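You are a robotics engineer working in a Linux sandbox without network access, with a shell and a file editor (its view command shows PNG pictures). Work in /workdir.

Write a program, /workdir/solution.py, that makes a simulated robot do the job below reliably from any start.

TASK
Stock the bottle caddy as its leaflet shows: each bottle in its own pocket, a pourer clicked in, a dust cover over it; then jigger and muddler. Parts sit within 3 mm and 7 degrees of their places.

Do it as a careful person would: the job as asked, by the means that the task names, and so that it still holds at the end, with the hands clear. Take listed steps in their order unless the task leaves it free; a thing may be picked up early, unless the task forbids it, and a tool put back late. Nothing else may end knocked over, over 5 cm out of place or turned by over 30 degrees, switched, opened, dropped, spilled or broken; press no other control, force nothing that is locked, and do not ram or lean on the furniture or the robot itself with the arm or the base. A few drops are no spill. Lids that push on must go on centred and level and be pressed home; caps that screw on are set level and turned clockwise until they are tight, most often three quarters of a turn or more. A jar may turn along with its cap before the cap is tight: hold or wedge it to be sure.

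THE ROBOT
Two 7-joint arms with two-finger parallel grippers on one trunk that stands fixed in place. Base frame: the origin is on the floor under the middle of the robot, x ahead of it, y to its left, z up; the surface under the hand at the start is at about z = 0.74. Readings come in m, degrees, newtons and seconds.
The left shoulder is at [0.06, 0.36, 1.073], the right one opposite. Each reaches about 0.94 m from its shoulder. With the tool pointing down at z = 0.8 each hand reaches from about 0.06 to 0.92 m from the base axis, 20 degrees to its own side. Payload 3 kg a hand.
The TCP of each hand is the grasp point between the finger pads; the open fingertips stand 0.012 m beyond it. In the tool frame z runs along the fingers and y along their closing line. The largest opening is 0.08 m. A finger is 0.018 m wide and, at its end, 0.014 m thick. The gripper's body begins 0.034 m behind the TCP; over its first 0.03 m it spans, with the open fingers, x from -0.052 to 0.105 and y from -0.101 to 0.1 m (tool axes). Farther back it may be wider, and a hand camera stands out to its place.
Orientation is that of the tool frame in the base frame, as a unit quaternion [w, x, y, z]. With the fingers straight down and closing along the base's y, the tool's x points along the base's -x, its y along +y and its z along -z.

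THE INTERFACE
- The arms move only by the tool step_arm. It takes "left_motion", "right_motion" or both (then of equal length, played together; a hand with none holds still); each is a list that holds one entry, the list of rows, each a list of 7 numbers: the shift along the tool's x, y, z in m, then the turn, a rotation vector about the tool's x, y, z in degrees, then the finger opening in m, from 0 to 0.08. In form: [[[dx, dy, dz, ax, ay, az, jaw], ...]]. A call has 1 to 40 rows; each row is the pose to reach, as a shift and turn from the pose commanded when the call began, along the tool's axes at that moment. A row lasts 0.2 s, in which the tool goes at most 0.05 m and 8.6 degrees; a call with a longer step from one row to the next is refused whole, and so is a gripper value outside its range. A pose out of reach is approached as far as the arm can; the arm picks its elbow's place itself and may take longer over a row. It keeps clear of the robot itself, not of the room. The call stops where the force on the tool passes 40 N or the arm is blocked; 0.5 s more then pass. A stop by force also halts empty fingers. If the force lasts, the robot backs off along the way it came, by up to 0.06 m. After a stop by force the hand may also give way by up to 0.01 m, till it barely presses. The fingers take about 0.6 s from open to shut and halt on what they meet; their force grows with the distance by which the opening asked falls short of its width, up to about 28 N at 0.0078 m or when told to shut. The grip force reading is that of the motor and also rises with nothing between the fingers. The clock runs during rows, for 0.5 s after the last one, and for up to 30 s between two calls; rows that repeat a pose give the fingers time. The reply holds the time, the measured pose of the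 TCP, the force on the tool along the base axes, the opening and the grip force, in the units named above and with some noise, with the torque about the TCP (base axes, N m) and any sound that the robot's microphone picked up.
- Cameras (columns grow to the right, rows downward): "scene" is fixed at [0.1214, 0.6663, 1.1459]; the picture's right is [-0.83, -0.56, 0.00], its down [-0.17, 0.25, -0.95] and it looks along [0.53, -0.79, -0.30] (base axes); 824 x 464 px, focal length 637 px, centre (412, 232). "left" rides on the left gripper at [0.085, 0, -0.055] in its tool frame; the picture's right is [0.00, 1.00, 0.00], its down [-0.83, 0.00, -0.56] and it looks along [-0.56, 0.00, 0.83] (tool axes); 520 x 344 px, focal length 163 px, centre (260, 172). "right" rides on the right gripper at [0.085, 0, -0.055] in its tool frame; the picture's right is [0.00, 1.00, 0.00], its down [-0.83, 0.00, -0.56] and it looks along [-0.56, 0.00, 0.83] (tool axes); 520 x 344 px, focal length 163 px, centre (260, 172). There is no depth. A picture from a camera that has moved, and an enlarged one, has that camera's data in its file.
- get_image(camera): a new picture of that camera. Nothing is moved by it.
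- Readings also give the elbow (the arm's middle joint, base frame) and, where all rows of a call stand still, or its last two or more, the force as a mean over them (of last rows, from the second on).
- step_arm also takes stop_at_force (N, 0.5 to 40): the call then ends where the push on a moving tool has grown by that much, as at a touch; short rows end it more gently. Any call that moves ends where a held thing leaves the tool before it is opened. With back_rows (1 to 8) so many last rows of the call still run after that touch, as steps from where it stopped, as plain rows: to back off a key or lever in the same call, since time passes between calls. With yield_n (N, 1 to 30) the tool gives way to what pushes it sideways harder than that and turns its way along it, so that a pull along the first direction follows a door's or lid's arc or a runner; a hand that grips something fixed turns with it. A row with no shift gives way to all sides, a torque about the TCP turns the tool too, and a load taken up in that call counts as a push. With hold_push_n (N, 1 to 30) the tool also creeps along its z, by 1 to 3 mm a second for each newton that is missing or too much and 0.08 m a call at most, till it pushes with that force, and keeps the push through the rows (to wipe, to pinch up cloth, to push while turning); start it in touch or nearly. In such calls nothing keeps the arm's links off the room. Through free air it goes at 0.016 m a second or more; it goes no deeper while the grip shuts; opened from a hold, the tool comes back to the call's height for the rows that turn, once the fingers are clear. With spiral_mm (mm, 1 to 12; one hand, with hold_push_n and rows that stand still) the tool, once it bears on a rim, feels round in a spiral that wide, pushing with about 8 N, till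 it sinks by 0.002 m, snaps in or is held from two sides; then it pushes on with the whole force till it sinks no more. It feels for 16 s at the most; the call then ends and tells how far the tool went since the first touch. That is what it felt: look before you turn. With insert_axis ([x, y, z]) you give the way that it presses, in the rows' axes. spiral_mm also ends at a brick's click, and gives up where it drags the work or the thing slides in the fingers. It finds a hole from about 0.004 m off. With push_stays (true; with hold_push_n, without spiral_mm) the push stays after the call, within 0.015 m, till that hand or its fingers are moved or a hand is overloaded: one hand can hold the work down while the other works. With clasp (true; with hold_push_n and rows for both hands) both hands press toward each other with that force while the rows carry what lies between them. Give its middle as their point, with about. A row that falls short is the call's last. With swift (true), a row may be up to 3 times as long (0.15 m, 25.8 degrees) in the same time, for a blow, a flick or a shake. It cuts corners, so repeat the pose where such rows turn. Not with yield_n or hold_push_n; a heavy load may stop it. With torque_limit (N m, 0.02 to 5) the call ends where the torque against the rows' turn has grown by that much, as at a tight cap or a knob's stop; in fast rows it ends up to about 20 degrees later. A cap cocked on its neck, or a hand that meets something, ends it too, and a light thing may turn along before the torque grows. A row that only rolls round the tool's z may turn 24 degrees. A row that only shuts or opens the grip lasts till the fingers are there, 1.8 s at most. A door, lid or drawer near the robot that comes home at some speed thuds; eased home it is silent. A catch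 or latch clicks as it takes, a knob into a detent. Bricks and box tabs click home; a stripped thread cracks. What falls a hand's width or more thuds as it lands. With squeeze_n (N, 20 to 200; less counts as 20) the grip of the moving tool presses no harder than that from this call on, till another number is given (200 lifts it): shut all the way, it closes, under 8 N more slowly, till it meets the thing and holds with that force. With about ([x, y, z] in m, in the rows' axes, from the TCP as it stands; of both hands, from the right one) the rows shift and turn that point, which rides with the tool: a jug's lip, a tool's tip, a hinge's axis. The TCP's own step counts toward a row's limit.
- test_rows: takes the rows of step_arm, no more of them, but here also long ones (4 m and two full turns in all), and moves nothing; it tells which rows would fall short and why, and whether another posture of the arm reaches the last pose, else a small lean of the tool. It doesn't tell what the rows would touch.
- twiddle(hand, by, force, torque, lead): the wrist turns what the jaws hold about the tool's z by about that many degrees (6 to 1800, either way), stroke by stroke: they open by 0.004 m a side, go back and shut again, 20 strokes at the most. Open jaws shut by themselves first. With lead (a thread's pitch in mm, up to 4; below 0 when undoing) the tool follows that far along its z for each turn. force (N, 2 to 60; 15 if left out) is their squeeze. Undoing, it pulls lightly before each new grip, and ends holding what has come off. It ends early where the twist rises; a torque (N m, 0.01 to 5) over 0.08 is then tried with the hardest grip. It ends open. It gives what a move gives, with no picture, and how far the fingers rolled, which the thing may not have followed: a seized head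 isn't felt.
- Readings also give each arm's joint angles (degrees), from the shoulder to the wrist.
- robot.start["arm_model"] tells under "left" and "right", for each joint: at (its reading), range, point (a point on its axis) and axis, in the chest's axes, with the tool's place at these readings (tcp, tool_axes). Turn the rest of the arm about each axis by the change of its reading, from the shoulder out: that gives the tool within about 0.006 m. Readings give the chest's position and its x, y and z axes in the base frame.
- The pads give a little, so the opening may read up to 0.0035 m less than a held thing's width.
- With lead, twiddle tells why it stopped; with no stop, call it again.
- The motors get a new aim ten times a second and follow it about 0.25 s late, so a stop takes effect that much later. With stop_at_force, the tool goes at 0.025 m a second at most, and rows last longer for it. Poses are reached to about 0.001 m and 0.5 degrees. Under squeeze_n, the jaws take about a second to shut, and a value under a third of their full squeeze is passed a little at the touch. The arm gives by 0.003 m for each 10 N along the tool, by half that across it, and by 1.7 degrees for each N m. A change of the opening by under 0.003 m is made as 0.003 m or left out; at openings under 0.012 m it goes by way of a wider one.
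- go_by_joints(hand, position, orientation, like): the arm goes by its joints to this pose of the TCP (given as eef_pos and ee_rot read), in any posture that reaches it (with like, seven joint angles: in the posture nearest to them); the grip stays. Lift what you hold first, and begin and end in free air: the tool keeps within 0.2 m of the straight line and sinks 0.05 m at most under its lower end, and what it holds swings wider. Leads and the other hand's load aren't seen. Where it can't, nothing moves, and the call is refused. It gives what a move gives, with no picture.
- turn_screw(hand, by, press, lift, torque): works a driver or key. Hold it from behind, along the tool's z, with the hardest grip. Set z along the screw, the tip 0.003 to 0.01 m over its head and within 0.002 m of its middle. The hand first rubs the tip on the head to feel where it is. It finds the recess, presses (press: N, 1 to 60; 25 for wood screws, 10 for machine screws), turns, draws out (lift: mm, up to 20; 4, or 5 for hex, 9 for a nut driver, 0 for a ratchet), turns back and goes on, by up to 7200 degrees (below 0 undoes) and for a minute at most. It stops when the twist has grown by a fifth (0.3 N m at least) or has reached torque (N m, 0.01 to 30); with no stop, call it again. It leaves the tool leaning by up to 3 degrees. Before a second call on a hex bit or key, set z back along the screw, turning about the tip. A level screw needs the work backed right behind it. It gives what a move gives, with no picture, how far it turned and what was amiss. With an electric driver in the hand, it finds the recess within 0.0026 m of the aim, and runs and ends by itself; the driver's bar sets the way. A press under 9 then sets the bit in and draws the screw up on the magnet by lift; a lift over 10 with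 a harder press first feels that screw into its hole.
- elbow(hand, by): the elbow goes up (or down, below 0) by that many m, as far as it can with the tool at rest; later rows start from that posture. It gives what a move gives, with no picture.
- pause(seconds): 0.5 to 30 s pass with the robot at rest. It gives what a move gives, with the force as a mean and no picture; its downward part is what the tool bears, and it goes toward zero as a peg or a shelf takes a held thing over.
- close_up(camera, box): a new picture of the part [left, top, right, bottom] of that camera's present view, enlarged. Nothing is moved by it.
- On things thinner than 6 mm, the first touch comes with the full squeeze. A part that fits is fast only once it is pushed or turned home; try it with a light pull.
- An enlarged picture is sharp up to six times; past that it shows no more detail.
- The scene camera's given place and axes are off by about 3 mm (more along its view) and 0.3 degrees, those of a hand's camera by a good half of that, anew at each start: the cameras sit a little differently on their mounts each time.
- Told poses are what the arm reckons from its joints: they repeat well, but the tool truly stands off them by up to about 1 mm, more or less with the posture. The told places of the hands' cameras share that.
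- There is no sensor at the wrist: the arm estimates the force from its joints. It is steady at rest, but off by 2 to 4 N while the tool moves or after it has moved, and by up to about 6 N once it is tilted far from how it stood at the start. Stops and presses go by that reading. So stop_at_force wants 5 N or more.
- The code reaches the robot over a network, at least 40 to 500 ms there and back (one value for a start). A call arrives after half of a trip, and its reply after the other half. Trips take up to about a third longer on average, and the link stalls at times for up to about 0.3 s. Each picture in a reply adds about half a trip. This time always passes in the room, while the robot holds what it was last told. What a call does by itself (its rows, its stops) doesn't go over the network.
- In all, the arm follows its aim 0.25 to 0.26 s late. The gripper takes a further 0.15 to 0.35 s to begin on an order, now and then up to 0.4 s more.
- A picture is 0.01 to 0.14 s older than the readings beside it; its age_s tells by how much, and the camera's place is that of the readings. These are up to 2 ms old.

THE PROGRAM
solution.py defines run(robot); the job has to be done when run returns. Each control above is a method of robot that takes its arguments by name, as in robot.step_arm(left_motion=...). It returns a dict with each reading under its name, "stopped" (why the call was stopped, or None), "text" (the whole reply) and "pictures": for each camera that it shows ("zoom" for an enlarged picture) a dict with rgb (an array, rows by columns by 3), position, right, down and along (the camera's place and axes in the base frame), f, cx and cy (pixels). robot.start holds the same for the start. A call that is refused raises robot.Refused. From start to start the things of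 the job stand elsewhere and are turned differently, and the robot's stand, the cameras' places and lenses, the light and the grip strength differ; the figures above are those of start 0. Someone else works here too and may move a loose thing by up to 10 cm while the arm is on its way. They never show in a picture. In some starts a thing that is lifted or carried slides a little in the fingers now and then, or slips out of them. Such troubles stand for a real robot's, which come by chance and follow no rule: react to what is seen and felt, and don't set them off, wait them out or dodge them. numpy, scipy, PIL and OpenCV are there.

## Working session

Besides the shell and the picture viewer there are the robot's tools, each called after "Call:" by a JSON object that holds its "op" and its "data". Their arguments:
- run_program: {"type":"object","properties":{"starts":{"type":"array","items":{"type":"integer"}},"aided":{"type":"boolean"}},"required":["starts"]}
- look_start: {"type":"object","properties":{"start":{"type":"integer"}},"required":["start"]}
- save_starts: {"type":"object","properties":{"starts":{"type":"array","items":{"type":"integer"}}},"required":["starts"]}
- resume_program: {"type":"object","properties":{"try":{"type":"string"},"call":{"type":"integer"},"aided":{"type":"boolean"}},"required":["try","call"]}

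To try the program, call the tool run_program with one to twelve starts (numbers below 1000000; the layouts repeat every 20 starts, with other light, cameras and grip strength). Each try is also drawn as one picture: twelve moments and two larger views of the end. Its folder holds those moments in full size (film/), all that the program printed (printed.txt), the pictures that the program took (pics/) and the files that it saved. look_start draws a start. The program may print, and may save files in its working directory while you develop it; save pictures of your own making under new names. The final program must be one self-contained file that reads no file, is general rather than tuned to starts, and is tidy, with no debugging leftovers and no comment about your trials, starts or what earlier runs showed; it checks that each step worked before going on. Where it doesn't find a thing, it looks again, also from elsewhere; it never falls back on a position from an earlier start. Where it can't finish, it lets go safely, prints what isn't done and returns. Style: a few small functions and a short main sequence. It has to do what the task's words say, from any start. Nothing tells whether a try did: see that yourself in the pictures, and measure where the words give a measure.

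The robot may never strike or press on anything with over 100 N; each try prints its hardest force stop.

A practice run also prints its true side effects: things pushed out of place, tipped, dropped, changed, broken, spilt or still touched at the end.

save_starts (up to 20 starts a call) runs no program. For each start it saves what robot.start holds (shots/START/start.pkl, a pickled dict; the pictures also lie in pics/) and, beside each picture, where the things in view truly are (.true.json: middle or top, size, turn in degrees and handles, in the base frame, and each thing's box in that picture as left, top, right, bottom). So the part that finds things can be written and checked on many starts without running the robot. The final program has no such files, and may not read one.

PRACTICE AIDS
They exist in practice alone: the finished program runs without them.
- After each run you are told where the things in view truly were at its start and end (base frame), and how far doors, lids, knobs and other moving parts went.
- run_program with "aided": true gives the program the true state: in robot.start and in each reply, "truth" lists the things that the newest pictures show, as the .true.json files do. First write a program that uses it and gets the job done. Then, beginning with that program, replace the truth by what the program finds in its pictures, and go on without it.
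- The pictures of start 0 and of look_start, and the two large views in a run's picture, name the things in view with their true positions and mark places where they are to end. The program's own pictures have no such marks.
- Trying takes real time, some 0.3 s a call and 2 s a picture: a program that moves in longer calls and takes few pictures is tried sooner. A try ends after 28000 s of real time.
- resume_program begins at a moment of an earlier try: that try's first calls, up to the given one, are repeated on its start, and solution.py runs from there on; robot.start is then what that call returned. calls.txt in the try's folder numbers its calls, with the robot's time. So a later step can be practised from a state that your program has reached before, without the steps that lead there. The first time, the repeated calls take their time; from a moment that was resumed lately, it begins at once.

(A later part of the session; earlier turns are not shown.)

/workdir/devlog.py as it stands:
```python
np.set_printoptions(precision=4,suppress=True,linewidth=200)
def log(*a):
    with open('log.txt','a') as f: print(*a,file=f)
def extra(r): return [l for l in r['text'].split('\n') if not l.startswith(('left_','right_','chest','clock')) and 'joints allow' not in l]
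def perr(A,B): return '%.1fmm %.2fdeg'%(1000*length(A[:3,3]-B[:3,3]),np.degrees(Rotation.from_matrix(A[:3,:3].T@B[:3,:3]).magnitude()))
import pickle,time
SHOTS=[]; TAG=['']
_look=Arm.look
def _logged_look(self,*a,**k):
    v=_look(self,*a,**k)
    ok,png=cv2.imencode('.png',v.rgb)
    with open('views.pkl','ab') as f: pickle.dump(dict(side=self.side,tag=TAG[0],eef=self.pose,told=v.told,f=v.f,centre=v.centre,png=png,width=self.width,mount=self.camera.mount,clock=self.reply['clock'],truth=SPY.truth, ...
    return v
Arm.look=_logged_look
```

```bash
cd /workdir && ls && cat build.sh && wc -l src/*
```

```text
build.sh
colstat.py
data.py
dev.py
devlog.py
devrun.py
errs.py
hook1.py
lib0.py
loads.py
mock.py
o1.txt
o2.txt
pic.py
pics
pourers.pkl
probe.py
probe2.py
refit.py
runs
sheet.py
shots
solution.py
src
start0
sum.py
t1.py
t10.py
t11.py
t12.py
t13.py
t14.py
t15.py
t16.py
t17.py
t18.py
t19.py
t2.py
t20.py
t21.py
t22.py
t23.py
t24.py
t25.py
t26.py
t27.py
t28.py
t29.py
t3.py
t30.py
t31.py
t32.py
t33.py
t34.py
t35.py
t4.py
t5.py
t6.py
t7.py
t8.py
t9.py
topmap.py
v
#!/bin/sh
# build.sh files... : modules + dev log + those files;  build.sh : the real program (note() lines stripped)
cd /workdir
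if [ -n "$1" ]; then cat src/[a-z]_*.py devlog.py "$@" > solution.py
else cat src/[a-z]_*.py | python3 -c "
import re,sys
s=sys.stdin.read()
s=s.replace('def note(*words):\n    \"\"\"DEV\"\"\"\n\n\n','')
print(re.sub(r'(?m)^ +note\(.*\n','',s),end='')" > solution.py; fi
python3 -c "compile(open('solution.py').read(),'s','exec')"
   89 src/a_base.py
  206 src/b_shapes.py
  198 src/c_sight.py
  163 src/e_arm.py
  143 src/f_space.py
  207 src/g_survey.py
  153 src/h_plan.py
  145 src/i_handle.py
   74 src/j_pourer.py
  102 src/z_main.py
 1480 total
```

```bash
cd /workdir && cat src/a_base.py src/b_shapes.py
```

```text
"""Stocks the bottle caddy: bottles, pourers, dust covers, then jigger and muddler.

Lengths are in m (shape tables in mm), angles in degrees, poses are 4 x 4 matrices in the base frame.
A thing's pose has its origin in the middle of its foot and its z along its axis.
"""
import collections
import contextlib
import copy
import itertools

import cv2
import numpy as np
from numpy.linalg import inv
from scipy.spatial.transform import Rotation

TABLE = 0.74
X, Y, Z = np.eye(3)


class Trouble(Exception):
    """A step did not go as planned."""


class Lost(Trouble):
    """A thing is not where it was thought to be."""


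def note(*words):
    """DEV"""


def shift(x, y=None, z=None):
    """A move by a vector or by three numbers; an array of vectors gives an array of poses."""
    vectors = np.asarray(x if y is None else (x, y, z))
    poses = np.tile(np.eye(4), (*vectors.shape[:-1], 1, 1))
    poses[..., :3, 3] = vectors
    return poses


def turn(axis, degrees):
    """Rotation about an axis through the origin; an array of angles gives an array of poses."""
    vectors = np.multiply.outer(np.radians(degrees), axis)
    poses = np.tile(np.eye(4), (*vectors.shape[:-1], 1, 1))
    poses[..., :3, :3] = Rotation.from_rotvec(vectors.reshape(-1, 3)).as_matrix().reshape(*vectors.shape, 3)
    return poses


def apply(pose, points):
    return np.asarray(points) @ np.swapaxes(pose[..., :3, :3], -1, -2) + pose[..., None, :3, 3]


def dot(a, b):
    return np.einsum("...i,...i->...", a, b)


def length(vector):
    return np.sqrt(dot(vector, vector))


def unit(vector):
    return vector / (length(vector)[..., None] + 1e-12)


def angle(a, b):
    return np.degrees(np.arccos(np.clip(dot(unit(a), unit(b)), -1, 1)))


def nearest_spin(pose, other):
    """A pose turned about its z so that it differs least from another."""
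    local = inv(pose) @ other
    return pose @ turn(Z, np.degrees(np.arctan2(local[1, 0] - local[0, 1], local[0, 0] + local[1, 1])))


def above(pose, height):
    return shift(height * Z) @ pose


def grid(xs, ys, z=TABLE):
    return np.stack(np.broadcast_arrays(np.asarray(xs)[:, None], np.asarray(ys), z), -1)


def surroundings(points, margin=0.01):
    return (points[:, None] + margin * np.array([X, Y, -X, -Y])).reshape(-1, 3)


SPIN_ANGLES = np.r_[0:180:15, -180:0:15]
SPINS = turn(Z, SPIN_ANGLES)


# ---------------------------------------------------------------- the shapes of the things

class Shape:
    """The edges and colours by which a thing is known, and the space that it fills."""

    def __init__(self):
        self.edges = np.zeros((0, 13))  # point, tangent, the normals of both faces, whether drawn by colour or shade
        self.limbs = np.zeros((0, 8))   # slices of round surfaces: middle, step along the axis, radius, slope
        self.discs = []                 # slices that can hide other edges: middle, radius
        self.spots = []                 # point, colour
        self.solids = []                # convex clouds of points

    def lathe(self, profile, drawn=(), at=(0, 0, 0), step=7):
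        """Adds a round body. The profile's (height, radius) go up its outside and down its inside."""
        profile = np.array([(profile[0][0], 0), *profile, (profile[-1][0], 0)]) / 1000
        at, steps = np.array(at) / 1000, np.diff(profile, axis=0)
        for k, (height, radius) in enumerate(profile[1:-1]):
            before, after = unit(steps[k]), unit(steps[k + 1])
            if before[0] * after[1] - before[1] * after[0] < 1e-6:
                self.rim(at + height * Z, Z, radius, before, after, k in drawn, step)
                self.discs.append((at + height * Z, radius))
            if steps[k + 1][0] > 0:
                self.tube(at + height * Z, at + profile[k + 2][0] * Z, radius, profile[k + 2][1], step)
        return self

    def rim(self, middle, axis, radius, before, after, drawn, step):
        """Adds a circular edge between two stretches of a profile."""
        count = max(10, int(2000 * np.pi * radius / step))
        out = turn(axis, np.arange(count) * 360 / count)[:, :3, 1]
        self.edges = np.r_[self.edges, np.c_[middle + radius * out, np.cross(axis, out) * 2 * np.pi * radius / count,
                                             before[0] * out - before[1] * axis, after[0] * out - after[1] * axis, [drawn] * count]]
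        return self

    def tube(self, start, end, first, last, step):
        span = length(end - start)
        count = int(np.ceil(1000 * span / step))
        share = (np.arange(count)[:, None] + 0.5) / count
        self.limbs = np.r_[self.limbs, np.c_[start + share * (end - start), [(end - start) / count] * count,
                                             first + share * (last - first), [(last - first) / span] * count]]
        out = turn(Z, np.arange(0, 360, 30))[:, :3, 0]
        self.solids.append(np.r_[start + first * out, end + last * out])
        return self

    def slab(self, corners, thickness=0, step=12):
        """Adds a plate, given its upper face's corners counterclockwise."""
        corners = np.array(corners) / 1000
        for a, b in zip(corners, np.roll(corners, -1, 0)):
            count = int(np.ceil(1000 * length(b - a) / step))
            points = a + (np.arange(count)[:, None] + 0.5) / count * (b - a)
            for depth, face in ((0, Z), (thickness / 1000, -Z)):
                rest = [*(b - a) / count, *face, *np.cross(unit(b - a), Z), 0]
                self.edges = np.r_[self.edges, np.c_[points - depth * Z, [rest] * count]]
        self.solids.append(corners)
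        return self

    def cloud(self):
        return np.concatenate(self.solids)

    def sketch(self):
        """The shape with a third of its outline, for a quick search."""
        sketch = copy.copy(self)
        sketch.edges, sketch.limbs = self.edges[::3], self.limbs[::3]
        return sketch

    def top(self, height):
        """The shape with only the outline above a height."""
        top = copy.copy(self)
        top.edges, top.limbs = (rows[rows[:, 2] > height] for rows in (self.edges, self.limbs))
        return top

    def turned(self, spin):
        """The shape turned about its axis."""
        turned = copy.copy(self)
        turned.edges, turned.limbs = (np.c_[apply(spin, rows[:, :count].reshape(-1, 3)).reshape(-1, count), rows[:, count:]]
                                      for rows, count in ((self.edges, 12), (self.limbs, 6)))
        return turned

    def holding(self, other, place):
        """The shape as it looks with another one standing at a place."""
        both = copy.copy(self)
        both.edges, both.limbs = (np.r_[mine, theirs + np.pad(place, (0, theirs.shape[1] - 3))]
                                  for mine, theirs in ((self.edges, other.edges), (self.limbs, other.limbs)))
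        both.discs = self.discs + [(middle + place, radius) for middle, radius in other.discs]
        both.spots = [spot for spot in self.spots if length((spot[0] - place)[:2]) > 0.01]
        both.spots += [(point + place, colour) for point, colour in other.spots]
        return both

    def paint(self, colour, *points):
        self.spots += [(np.array(point) / 1000, colour) for point in points]
        return self

    def outline(self, eyes):
        """Points, tangents and visibility of the edges that show from each eye (all in the shape's frame)."""
        eyes, edges, limbs = eyes[:, None], self.edges, self.limbs
        first, second = (dot(edges[:, k:k + 3], eyes - edges[:, :3]) > 0 for k in (6, 9))
        shown = [(first != second) | (first & (edges[:, 12] > 0))]
        points, tangents = ([np.broadcast_to(edges[:, k:k + 3], (*first.shape, 3))] for k in (0, 3))
        axis, sight = unit(limbs[:, 3:6]), eyes - limbs[:, :3]
        across = sight - dot(sight, axis)[..., None] * axis
        cos = ((limbs[:, 6] + limbs[:, 7] * dot(sight, axis)) / (length(across) + 1e-9))[..., None]
        for side in (-1, 1):
            out = cos * unit(across) + side * np.sqrt(np.clip(1 - cos ** 2, 0, 1)) * np.cross(axis, unit(across))
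            points.append(limbs[:, :3] + limbs[:, 6:7] * out)
            tangents.append((axis + limbs[:, 7:8] * out) * length(limbs[:, 3:6])[:, None])
            shown.append(abs(cos[..., 0]) < 1)
        points, tangents, shown = (np.concatenate(part, 1) for part in (points, tangents, shown))
        rays = eyes - points
        for middle, radius in self.discs:
            way = (middle[2] - points[..., 2]) / (rays[..., 2] + 1e-12)
            shown &= (way < 1e-3) | (length(points + way[..., None] * rays - middle) > radius - 0.0002)
        return points, tangents, shown


def rectangle(depth, width, z, x=0, y=0):
    return [(x + a * depth / 2, y + b * width / 2, z) for a, b in ((-1, -1), (1, -1), (1, 1), (-1, 1))]


def on_axis(*heights):
    return [(0, 0, height) for height in heights]


def ring(foot, top, radius):
    """The profile of a socket with a chamfered mouth."""
    return [(foot, radius), (top, radius), (top - 2.5, radius - 2.4), (foot, radius - 2.4)]


def bottle(colour, drawn, *heights):
    profile = [(0, 24), (36, 24), (39, 24), (88, 24), (90, 24), (100.5, 24), (126, 12.4), (155, 12.4),
               (155, 15.5), (160, 15.5), (160, 10.2), (140, 10.2)]
    return Shape().lathe(profile, drawn).paint(colour, *on_axis(*heights))


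BOTTLES = ("rum", "cacao", "banana", "curacao")
POCKETS = dict(zip(BOTTLES, [(38.1, y, 16) for y in (111, 37, -37, -111)]))
SEATS = {**POCKETS, "jigger": (-45, 74, 16), "muddler": (-45, -74, 16)}
MUDDLER_STAND = (60, 0, 10)


def caddy():
    shape = Shape().slab(rectangle(146.7, 302.1, 16), 14.6)
    for (x, y, z), colour in zip(POCKETS.values(), ("white", None, "yellow", "blue")):
        shape.lathe(ring(z, 47.8, 28.2), (1,), (x, y, 0), 9).paint("black", (x, y, 43))
        if colour:
            shape.slab(rectangle(13.6, 56.5, z, 1.4, y), step=6).paint(colour, (1.4, y - 25, z), (1.4, y + 25, z))
    shape.lathe(ring(16, 24, 21.2), (1,), (*SEATS["jigger"][:2], 0))
    return shape.lathe(ring(16, 50, 15.5), (1,), (*SEATS["muddler"][:2], 0))


def block():
    shape = Shape().slab(rectangle(168.3, 109, 10), 10)
    for x, y in itertools.product((-50, 5), (-28, 28)):
        shape.lathe(ring(10, 27.7, 13.7), (1,), (x, y, 0))
    shape.lathe(ring(10, 39.6, 17.5), (1,), (*MUDDLER_STAND[:2], 0))
    return shape.paint("wood", *itertools.product((-76, -22, 34, 76), (-46, 46), [10]))


def leaflet():
    shape = Shape().slab([(0, -211, 2), (149, -211, 266), (149, 211, 266), (0, 211, 2)])
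    shape.solids = [np.array(rectangle(10, 422, min(1.78 * x + 9, 266), x)) / 1000 for x in range(5, 200, 10)]
    return shape.paint("white", *[(x, y, 1.78 * x) for x in (8, 60, 140) for y in (-200, 200)])


def table():
    """The front right corner of the table. Walls stand at its right and back; its left part belongs to another job."""
    shape = Shape().slab(rectangle(543, 900, 0, 271.5, 450), step=10)
    shape.edges = shape.edges[(shape.edges[:, :2] < (0.54, 0.89)).all(1)]
    shape.solids = np.array([rectangle(2000, 300, 2000, 0, -168), rectangle(300, 3000, 2000, 700, 1000),
                             rectangle(290, 200, 80, 175, 935), rectangle(500, 700, 260, 280, 1380)]) / 1000
    return shape.paint("any", (250, 250, 0))


def pourer():
    """A pourer as far as it looks the same from all sides."""
    fins = [corner for height in (6.3, 11.3, 16.3) for corner in ((height - 1.3, 5.7), (height, 8.8), (height + 0.7, 5.7))]
    profile = [(1, 5.7), *fins, (19.5, 8.2), (22, 8.2), (22, 12), (27, 12.5), (32, 12.3), (35.3, 10.4), (35.3, 4.4)]
    shape = Shape().lathe(profile, (12, 15), step=3).tube(0.0353 * Z, 0.054 * Z, 0.0044, 0.0037, 3)
    shape.solids += Shape().tube(0.054 * Z, 0.074 * Z, 0.004, 0.01, 3).solids
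    return shape.paint("black", *on_axis(4, 10, 16)).paint("light", *on_axis(28))


def spout():
    """A pourer whose spout is bent toward x."""
    start, knee, tip = np.array([(0.5, 0, 54), (2.4, 0, 63.4), (7.6, 0, 73.3)]) / 1000
    shape = pourer().tube(start, knee, 0.0037, 0.0032, 1.5).tube(knee, tip, 0.0032, 0.0025, 1.5)
    return shape.rim(tip, unit(tip - knee), 0.0025, (1, 0), (0, -1), True, 0.6)


SHAPES = {
    "rum": bottle("cream", (1, 4, 10), 45, 62, 80),
    "cacao": bottle("brown", (2, 3, 10), 20, 62, 105, 140),
    "banana": bottle("yellow", (2, 3, 10), 20, 62, 105, 140),
    "curacao": bottle("blue", (2, 3, 10), 20, 62, 105, 140),
    "cover": Shape().lathe([(0, 16), (59.4, 15.7)], step=5).paint("red", *on_axis(8, 30, 52)),
    "jigger": Shape().lathe([(0, 17.8), (30, 9), (74.5, 20.5), (74.5, 19.3), (32, 8)], (2,), step=5)
                     .paint("brass", *on_axis(8, 30, 55)),
    "muddler": Shape().lathe([(0, 12), (34, 12.2), (85, 7.8), (125, 10.9), (135, 7)], step=5)
                      .paint("wood", *on_axis(45, 70, 95, 122)),
    "pourer": pourer(),
    "spout": spout(),
    "caddy": caddy(),
    "block": block(),
    "leaflet": leaflet(),
    "other leaflet": leaflet(),
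    "table": table(),
}
```

```bash
cd /workdir && cat src/c_sight.py src/e_arm.py
```

```text
# ---------------------------------------------------------------- finding things in pictures

COLOURS = {  # ranges of log(red / green), log(blue / green) and log(brightness)
    "red": ((0.7, 3), (-1.1, 0), (3.2, 6)),
    "brown": ((0.35, 1), (-0.9, -0.2), (0, 3.6)),
    "yellow": ((0.1, 0.45), (-4, -1.2), (3.4, 6)),
    "blue": ((-3, -0.1), (0.15, 3), (2.5, 6)),
    "brass": ((0.1, 0.9), (-4, -0.9), (2.8, 6)),
    "wood": ((0.16, 0.45), (-1.25, -0.38), (3.7, 6)),
    "black": ((-0.1, 0.3), (-0.35, 0.1), (0, 3.4)),
    "white": ((-0.05, 0.15), (-0.3, 0), (4.7, 6)),
    "light": ((-0.3, 0.5), (-1.3, 0.3), (3.7, 6)),
    "cream": ((-0.03, 0.17), (-0.38, -0.08), (3.4, 6)),
    "any": ((-9, 9), (-9, 9), (0, 9)),
}


def sample(image, pixels):
    """The image's values at pixel places, zero outside it."""
    flat = (pixels.reshape(-1, 2) - 0.5).astype(np.float32)
    padded = np.pad(flat, ((0, -len(flat) % 512), (0, 0))).reshape(-1, 512, 2)
    values = cv2.remap(image, padded, None, cv2.INTER_LINEAR)
    return values.reshape(-1, *image.shape[2:])[:len(flat)].reshape(*pixels.shape[:-1], *image.shape[2:])


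def edge_field(rgb):
    """Thin ridges along all edges, about 1 high; their two parts tell the doubled angle of the edge's normal."""
    image = cv2.GaussianBlur(rgb.astype(np.float32), (0, 0), 1)
    gx, gy = cv2.Scharr(image, -1, 1, 0), cv2.Scharr(image, -1, 0, 1)
    xx, yy, xy = dot(gx, gx), dot(gy, gy), dot(gx, gy)
    strength = np.sqrt(xx + yy) + 1e-6
    peak = cv2.dilate(strength, np.ones((3, 3)))
    rise = peak - cv2.erode(strength, np.ones((7, 7)))
    gain = (strength / peak) ** 6 * (rise / peak) ** 2 * rise ** 2 / (rise ** 2 + (3 * np.percentile(strength, 30)) ** 2)
    return np.dstack([xx - yy, 2 * xy]) * (gain / strength ** 2)[..., None]


class Camera:
    """How a camera truly sits on its mount."""

    def __init__(self):
        self.mount = np.eye(4)


class View:
    """One picture, with what is worked out from it."""

    def __init__(self, picture, camera):
        self.camera, self.rgb, self.f = camera, picture["rgb"], picture["f"]
        self.centre, self.size = np.array([picture["cx"], picture["cy"]]), self.rgb.shape[1::-1]
        self.told = np.r_[np.array([picture[key] for key in ("right", "down", "along", "position")]).T, [[0, 0, 0, 1]]]
        self.edges = edge_field(self.rgb)
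        self.soft_edges = 2 * cv2.GaussianBlur(self.edges, (0, 0), 1.6)
        red, green, blue = np.log(cv2.GaussianBlur(self.rgb, (0, 0), 0.8) + np.float32(6)).transpose(2, 0, 1)
        self.tones = np.dstack([red - green, blue - green, (red + green + blue) / 3])

    @property
    def pose(self):
        return self.told @ self.camera.mount

    def pixels(self, points):
        """Where points in the camera's frame show, and whether that is inside the picture."""
        pixels = self.centre + self.f * points[..., :2] / np.maximum(points[..., 2:], 0.01)
        return pixels, ((pixels > 2) & (pixels < np.subtract(self.size, 2))).all(-1)

    def project(self, points):
        return self.pixels((points - self.pose[:3, 3]) @ self.pose[:3, :3])

    def takes_in(self, middles, radius):
        """Whether any of a ball round each of these points is in the picture."""
        local, half = (middles - self.pose[:3, 3]) @ self.pose[:3, :3], np.divide(self.size, 2)
        return (abs(self.pixels(local)[0] - half) < half + self.f * radius / np.maximum(local[:, 2:], 0.01)).all(1)

    def outline(self, shape, poses):
        """The shape's edges at these poses: points in the camera's frame, pixels, normals, lengths in pixels."""
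        local = inv(self.pose) @ poses
        points, tangents, shown = shape.outline(inv(local)[:, :3, 3])
        pixels, inside = self.pixels(apply(local, points))
        along = self.pixels(apply(local, points + tangents))[0] - pixels
        return apply(local, points), pixels, unit(along)[..., ::-1] * (1, -1), length(along) * (shown & inside)


def edge_match(field, pixels, normals):
    x, y = np.moveaxis(normals, -1, 0)
    return np.clip(dot(sample(field, pixels), np.stack([x * x - y * y, 2 * x * y], -1)), -1, 1)


def edge_evidence(view, shape, poses):
    _, pixels, normals, spans = view.outline(shape, poses)
    return dot(spans, edge_match(view.soft_edges, pixels, normals)) / 30, spans.sum(-1) / 30


def colour_evidence(view, shape, poses):
    pixels, inside = view.project(apply(poses, np.array([point for point, _ in shape.spots])))
    tones = sample(view.tones, pixels)
    excess = (tones - np.clip(tones, *np.transpose([COLOURS[name] for _, name in shape.spots], (2, 0, 1)))) / (0.07, 0.12, 0.2)
    return dot(inside, np.exp(-dot(excess, excess))), inside.sum(-1)


def agreement(evidence, shape, poses, views):
    """The share of the shape's outline or colours that the pictures bear out at each pose."""
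    tally, cloud = np.zeros((2, len(poses))), shape.cloud()
    middles, radius = apply(poses, cloud.mean(0)[None])[:, 0], length(cloud - cloud.mean(0)).max()
    for view in views:
        near = np.flatnonzero(view.takes_in(middles, radius))
        for start in range(0, len(near), 1000):
            part = near[start:start + 1000]
            tally[:, part] += evidence(view, shape, poses[part])
    return tally[0] / (tally[1] + 1)


def score(shape, pose, views):
    edges, colours = (agreement(evidence, shape, pose[None], views)[0] for evidence in (edge_evidence, colour_evidence))
    return edges * np.sqrt(colours)


def likeness(shape, pose, views):
    """Like the score, but by the outline alone: close up, the hand's shadow changes colours."""
    return agreement(edge_evidence, shape, pose[None], views)[0]


def best_fit(shape, poses, views, freedom):
    """Fits a shape from each of some poses, and gives the best likeness and its pose."""
    fits = [fit(shape, pose, views, freedom, 0.002) for pose in poses]
    return max(((likeness(shape, pose, views), pose) for pose in fits), key=lambda match: match[0])


def likeliest(shape, poses, views, count=3):
    """The few poses at which the outline matches best."""
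    poses = poses.reshape(-1, 4, 4)
    return poses[np.argsort(-agreement(edge_evidence, shape, poses, views))[:count]]


def search(shape, poses, views, count=1, apart=0.025, keep=25000):
    """The best matches of a shape near the given poses, best first: score and fitted pose."""
    poses = poses.reshape(-1, 4, 4)
    colours = agreement(colour_evidence, shape, poses, views)
    best = np.argsort(-colours)[:min(keep, (colours >= 0.35 * colours.max()).sum())]
    poses, found = poses[best], []
    values = agreement(edge_evidence, shape.sketch(), poses, views) * np.sqrt(colours[best])
    middles = apply(poses, shape.cloud().mean(0)[None])[:, 0]
    while len(found) < count + 3 and values.max() > 0:
        best = np.argmax(values)
        pose = fit(shape, poses[best], views, level(poses[best]))
        found.append((score(shape, pose, views), pose))
        values[length(middles - middles[best]) < apart] = 0
    return sorted(found, key=lambda match: -match[0])[:count]


def fit(shape, pose, views, freedom, reach=0.003, calibrate=False):
    """Draws the shape's outline onto the edges that lie within about `reach` of it.

    Each row of freedom is a likely step (shift, turn in radians) in the shape's frame.
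    With calibrate, the mount of the views' camera is fitted too."""
    mount = np.diag([0.002] * 3 + [0.003] * 3)[:6 * calibrate]
    gone = np.zeros(len(freedom) + len(mount))
    views = [view for view in views if view.outline(shape, pose[None])[3].any()] or views[:1]
    for spread in np.geomspace(reach, 0.0002, 10):
        weight, pull = np.eye(len(gone)), -gone
        for view in views:
            points, pixels, normals, spans = (part[0] for part in view.outline(shape, pose[None]))
            points, pixels, normals, spans = (part[spans > 0] for part in (points, pixels, normals, spans))
            if not len(points):
                continue
            scale = view.f / points[:, 2:]
            blur = np.maximum(spread * scale, 1)
            offsets = np.linspace(-2.5, 2.5, 41) * blur
            match = edge_match(view.edges, pixels[:, None] + offsets[..., None] * normals[:, None], normals[:, None])
            match = np.maximum(match, 0) ** 2 * np.exp(-0.5 * (offsets / blur) ** 2)
            trust = match.max(1) * np.minimum(spans, 8) / 8 / blur[:, 0] ** 2
            push = scale * np.c_[normals, -dot(normals, points[:, :2]) / points[:, 2]]
            local = inv(view.pose) @ pose
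            effect = np.c_[np.c_[push @ local[:3, :3], np.cross(points - local[:3, 3], push) @ local[:3, :3]] @ freedom.T,
                           -np.c_[push, np.cross(points, push)] @ mount.T]
            weight = weight + effect.T * trust @ effect
            pull = pull + effect.T * trust @ (dot(match, offsets) / (match.sum(1) + 1e-9))
        step = np.linalg.solve(weight, pull)
        gone += step
        pose = pose @ twist(step[:len(freedom)] @ freedom)
        views[0].camera.mount = views[0].camera.mount @ twist(step[len(freedom):] @ mount)
    return pose


def twist(step):
    return shift(step[:3]) @ turn(step[3:], np.degrees(1))


def freedom(frame, shifts, turns):
    """Likely steps along (mm) and about (degrees) the axes of a frame that is given in the shape's own."""
    axes = frame[:3, :3].T
    steps = np.block([[axes, np.zeros((3, 3))], [np.cross(frame[:3, 3], axes), axes]])
    return steps * np.r_[np.divide(shifts, 1000), np.radians(turns)][:, None]


def level(pose, slide=4, swivel=4):
    """The freedom of a thing that rests on a level surface."""
    return freedom(inv(pose) @ shift(pose[:3, 3]), (slide, slide, 0), (0, 0, swivel))


# ---------------------------------------------------------------- the arms

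DOWN = turn(Y, 180)
EMPTY = 0.004  # fingers that shut to less than this hold nothing


def box(low, high):
    """Points on the faces of a box (corners in mm)."""
    points = np.stack(np.meshgrid(*[np.linspace(a, b, int((b - a) / 10) + 2) for a, b in zip(low, high)]), -1).reshape(-1, 3)
    return points[((points == low) | (points == high)).any(1)] / 1000


PALM = np.r_[box((-20, -92, -47), (20, 92, -34)), box((-20, -101, -125), (20, 101, -45)), box((-34, -60, -125), (34, 60, -60)),
             box((34, -6, -91), (72, 6, -58)), box((70, -15, -70), (100, 15, -40)), box((-52, -15, -81), (-20, 15, -45))]
FOREARM = np.array([(-0.28, 0), (-0.21, 0), (-0.15, 0.055), (0, 0.075), (0, 0)])  # along the axes of joints 5 and 6
FINGER = np.r_[box((-9, 0, -12), (9, 14, 12)), box((-10, 0, -34), (10, 22, -16))]


def hand(jaw):
    """Points on the hand, in the tool's frame."""
    return np.r_[PALM, FINGER + jaw / 2 * Y, -(FINGER + jaw / 2 * Y) * (1, 1, -1)]


class Arm:
    """One arm with its gripper and camera."""

    def __init__(self, robot, side):
        self.robot, self.side, self.camera = robot, side, Camera()
        self.read(robot.start)
        self.aim, self.jaw = self.pose, min(self.width, 0.08)
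        self.load = self.hold = self.way = None  # the thing in the fingers, its pose in the tool's frame, how it was taken
        model, chest = robot.start["arm_model"][side], shift(robot.start["chest position"])
        chest[:3, :3] = np.transpose(robot.start["chest axes"])
        self.pivots, self.axes = apply(chest, model["point"]), unit(model["axis"] @ chest[:3, :3].T)
        self.home, self.home_pose = np.array(model["at"]), self.pose
        self.low, self.high = np.transpose(model["range"]) + [[10, 10, 10, 28, 10, 10, 8], [-10] * 6 + [-8]]
        self.lens = View(robot.start["pictures"][side], self.camera)
        self.lens.told = inv(self.pose) @ self.lens.told
        self.set_berth(0.5 if side == "left" else -0.36)

    def set_berth(self, y):
        """Chooses where the arm waits while the other one works."""
        self.berth = shift(0.3, y, 1.15) @ DOWN
        self.rest = self.solve(self.berth[None])[0][0]
        self.berth_solids = [self.links(self.rest[None])[0], surroundings(apply(self.berth, hand(0.08)), 0.05)]

    def read(self, reply, still=False):
        self.reply, self.still, self.joints = reply, still, np.array(reply[self.side + "_joint angles"])
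        self.width, self.force = reply[self.side + "_gripper_width"], np.array(reply[self.side + "_force"])
        self.pose = shift(reply[self.side + "_eef_pos"])
        self.pose[:3, :3] = Rotation.from_quat(np.roll(reply[self.side + "_ee_rot"], -1)).as_matrix()

    def forward(self, joints):
        """Tool poses, and a point and the direction of each joint's axis, for rows of joint angles."""
        motion, pivots, axes = np.tile(np.eye(4), (len(joints), 1, 1)), [], []
        for pivot, axis, change in zip(self.pivots, self.axes, (joints - self.home).T):
            pivots.append(motion[:, :3, :3] @ pivot + motion[:, :3, 3])
            axes.append(motion[:, :3, :3] @ axis)
            motion = motion @ shift(pivot) @ turn(axis, change) @ shift(-pivot)
        return motion @ self.home_pose, np.stack(pivots, 1), np.stack(axes, 1)

    def links(self, joints):
        """Points on the elbow, forearm and wrist, for rows of joint angles."""
        tool, pivots, axes = self.forward(joints)
        elbow = pivots[:, 3:4] + [[0.058], [-0.058], [0]] * axes[:, 3:4]
        forearm = pivots[:, 4:5] + (FOREARM * (self.axes[0, 2], 1)) @ axes[:, 4:6]  # the left arm's axes are mirrored
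        chain = np.concatenate([elbow, forearm, apply(tool, np.outer((-0.25, -0.15), Z))], 1)
        shares = np.linspace(0, 1, 4)[:, None, None, None]
        spine = np.concatenate(chain[:, :-1] * shares + chain[:, 1:] * (1 - shares), 1)
        ball = 0.06 * unit(np.array(list(itertools.product((-1, 0, 1), (-1, 0, 1), (-1, 0)))))
        return (spine[:, :, None] + ball).reshape(len(joints), spine.shape[1] * len(ball), 3)

    def body(self, joints):
        """Points on the forearm, the hand and its load (which may slide down a little), for rows of joint angles."""
        tool, load = self.forward(joints)[0], apply(self.hold, self.load.shape.cloud()) if self.load else np.zeros((0, 3))
        return np.concatenate([self.links(joints), apply(tool, hand(self.width)), apply(tool, load) - 0.015 * Z], 1)

    def solve(self, poses, seed=None):
        """Joint angles for each pose, with the elbow up or near the seed, and whether they reach it."""
        joints = np.zeros((len(poses), 7)) + ([0, 20, 0, 100, 0, 60, -45] if seed is None else seed)
        if seed is None:
            outward = poses[:, :3, 3] - self.pivots[0]
            joints[:, 0] = np.degrees(np.arctan2(outward[:, 1], outward[:, 0])) * self.axes[0, 2]
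        for count in range(30):
            tool, pivots, axes = self.forward(joints)
            error = np.c_[poses[:, :3, 3] - tool[:, :3, 3], 0.2 * Rotation.from_matrix(
                poses[:, :3, :3] @ np.swapaxes(tool[:, :3, :3], 1, 2)).as_rotvec()]
            effect = np.concatenate([np.cross(axes, tool[:, None, :3, 3] - pivots), 0.2 * axes], 2)
            tidy = -np.radians(joints) * [0, 0, 0.4, 0, 0.1, 0, 0] * (seed is None and count < 24)
            wanted = error - np.einsum("nji,nj->ni", effect, tidy)
            step = tidy + (effect @ np.linalg.solve(np.swapaxes(effect, 1, 2) @ effect + 1e-4 * np.eye(6), wanted[..., None]))[..., 0]
            joints += np.degrees(step / np.maximum(1, abs(step).max(1, keepdims=True) / 0.5))
            joints[:, :6] = np.clip(joints[:, :6], self.low[:6], self.high[:6])
            if seed is None:
                joints[:, 6] = (joints[:, 6] + 225) % 360 - 225
            elif abs(step).max() < 1e-4:
                break
        return joints, (length(error) < 5e-4) & (joints[:, 6] > self.low[6]) & (joints[:, 6] < self.high[6])

    def strain(self, joints):
        """Grows from 0 as joints come near their limits."""
        return (np.clip(1 - np.minimum(joints - self.low, self.high - joints) / 25, 0, 1) ** 2).sum(-1)

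    def aims_at(self, pose):
        return np.allclose(self.aim, pose, atol=1e-4)

    def swing(self, pose, joints):
        """Goes to a pose by the joints, in short stages, and tells whether nothing stopped it."""
        stages = np.linspace(self.joints, joints, 2 + int(abs(joints - self.joints).max() / 60))[1:]
        for stage, like in zip([*self.forward(stages)[0][:-1], pose], stages):
            quaternion = np.roll(Rotation.from_matrix(stage[:3, :3]).as_quat(), 1)
            note("swing", self, like)
            self.read(self.robot.go_by_joints(hand=self.side, position=stage[:3, 3].tolist(),
                                              orientation=quaternion.tolist(), like=like.tolist()))
            self.aim = self.pose if self.reply["stopped"] else stage
            if self.reply["stopped"]:
                return False
        return True

    def move(self, pose=None, jaw=None, speed=0.1, rest=0, **options):
        """Goes straight to a pose and tells whether nothing stopped it."""
        pose, self.jaw = self.aim if pose is None else pose, self.jaw if jaw is None else jaw
        step = inv(self.aim) @ pose
        step = np.r_[step[:3, 3], Rotation.from_matrix(step[:3, :3]).as_rotvec(degrees=True)]
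        count = int(np.clip(np.ceil(max(length(step[:3]) / speed / 0.2, length(step[3:]) / 7)), 1, 40 - rest))
        rows = [[*(step * min(k / count, 1)).tolist(), self.jaw] for k in range(1, count + rest + 1)]
        self.read(self.robot.step_arm(**{self.side + "_motion": [rows]}, **options))
        self.aim = self.pose if self.reply["stopped"] else pose
        return not self.reply["stopped"]

    def lower(self, pose):
        """Goes gently down to a pose, or till it touches, and tells how far above the pose it came to rest."""
        for _ in range(3):
            if self.move(pose, speed=0.025, rest=2, stop_at_force=10) or length(self.force) > 5:
                break
        note("lower", self, pose)
        return self.pose[2, 3] - pose[2, 3]

    def wait(self, seconds):
        self.read(self.robot.pause(seconds=seconds), still=True)

    def look(self, points=None):
        """A picture of the camera's whole view, or enlarged round some points."""
        if not self.still:
            self.wait(0.5)
        self.aim = self.pose
        if points is None:
            picture = self.robot.get_image(camera=self.side)["pictures"][self.side]
        else:
            size = np.array(self.lens.size)
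            pixels = np.clip(self.lens.project(apply(inv(self.pose), points))[0], 0, size)
            half = size / 2 * np.clip(np.max((np.ptp(pixels, axis=0) + 8) / size), 1 / 6, 1)
            middle = np.clip((pixels.min(0) + pixels.max(0)) / 2, half, size - half)
            corners = [round(value) for value in (*(middle - half), *(middle + half))]
            picture = self.robot.close_up(camera=self.side, box=corners)["pictures"]["zoom"]
        return View({**picture, "position": (self.pose @ self.lens.told)[:3, 3]}, self.camera)

    def sees(self, point, pose):
        """Whether, with the tool at a pose, a point lies in the part of the picture that the fingers leave free."""
        pixel, inside = self.lens.project(apply(inv(pose), [point])[0])
        return inside and pixel[1] < 0.6 * self.lens.size[1]
```

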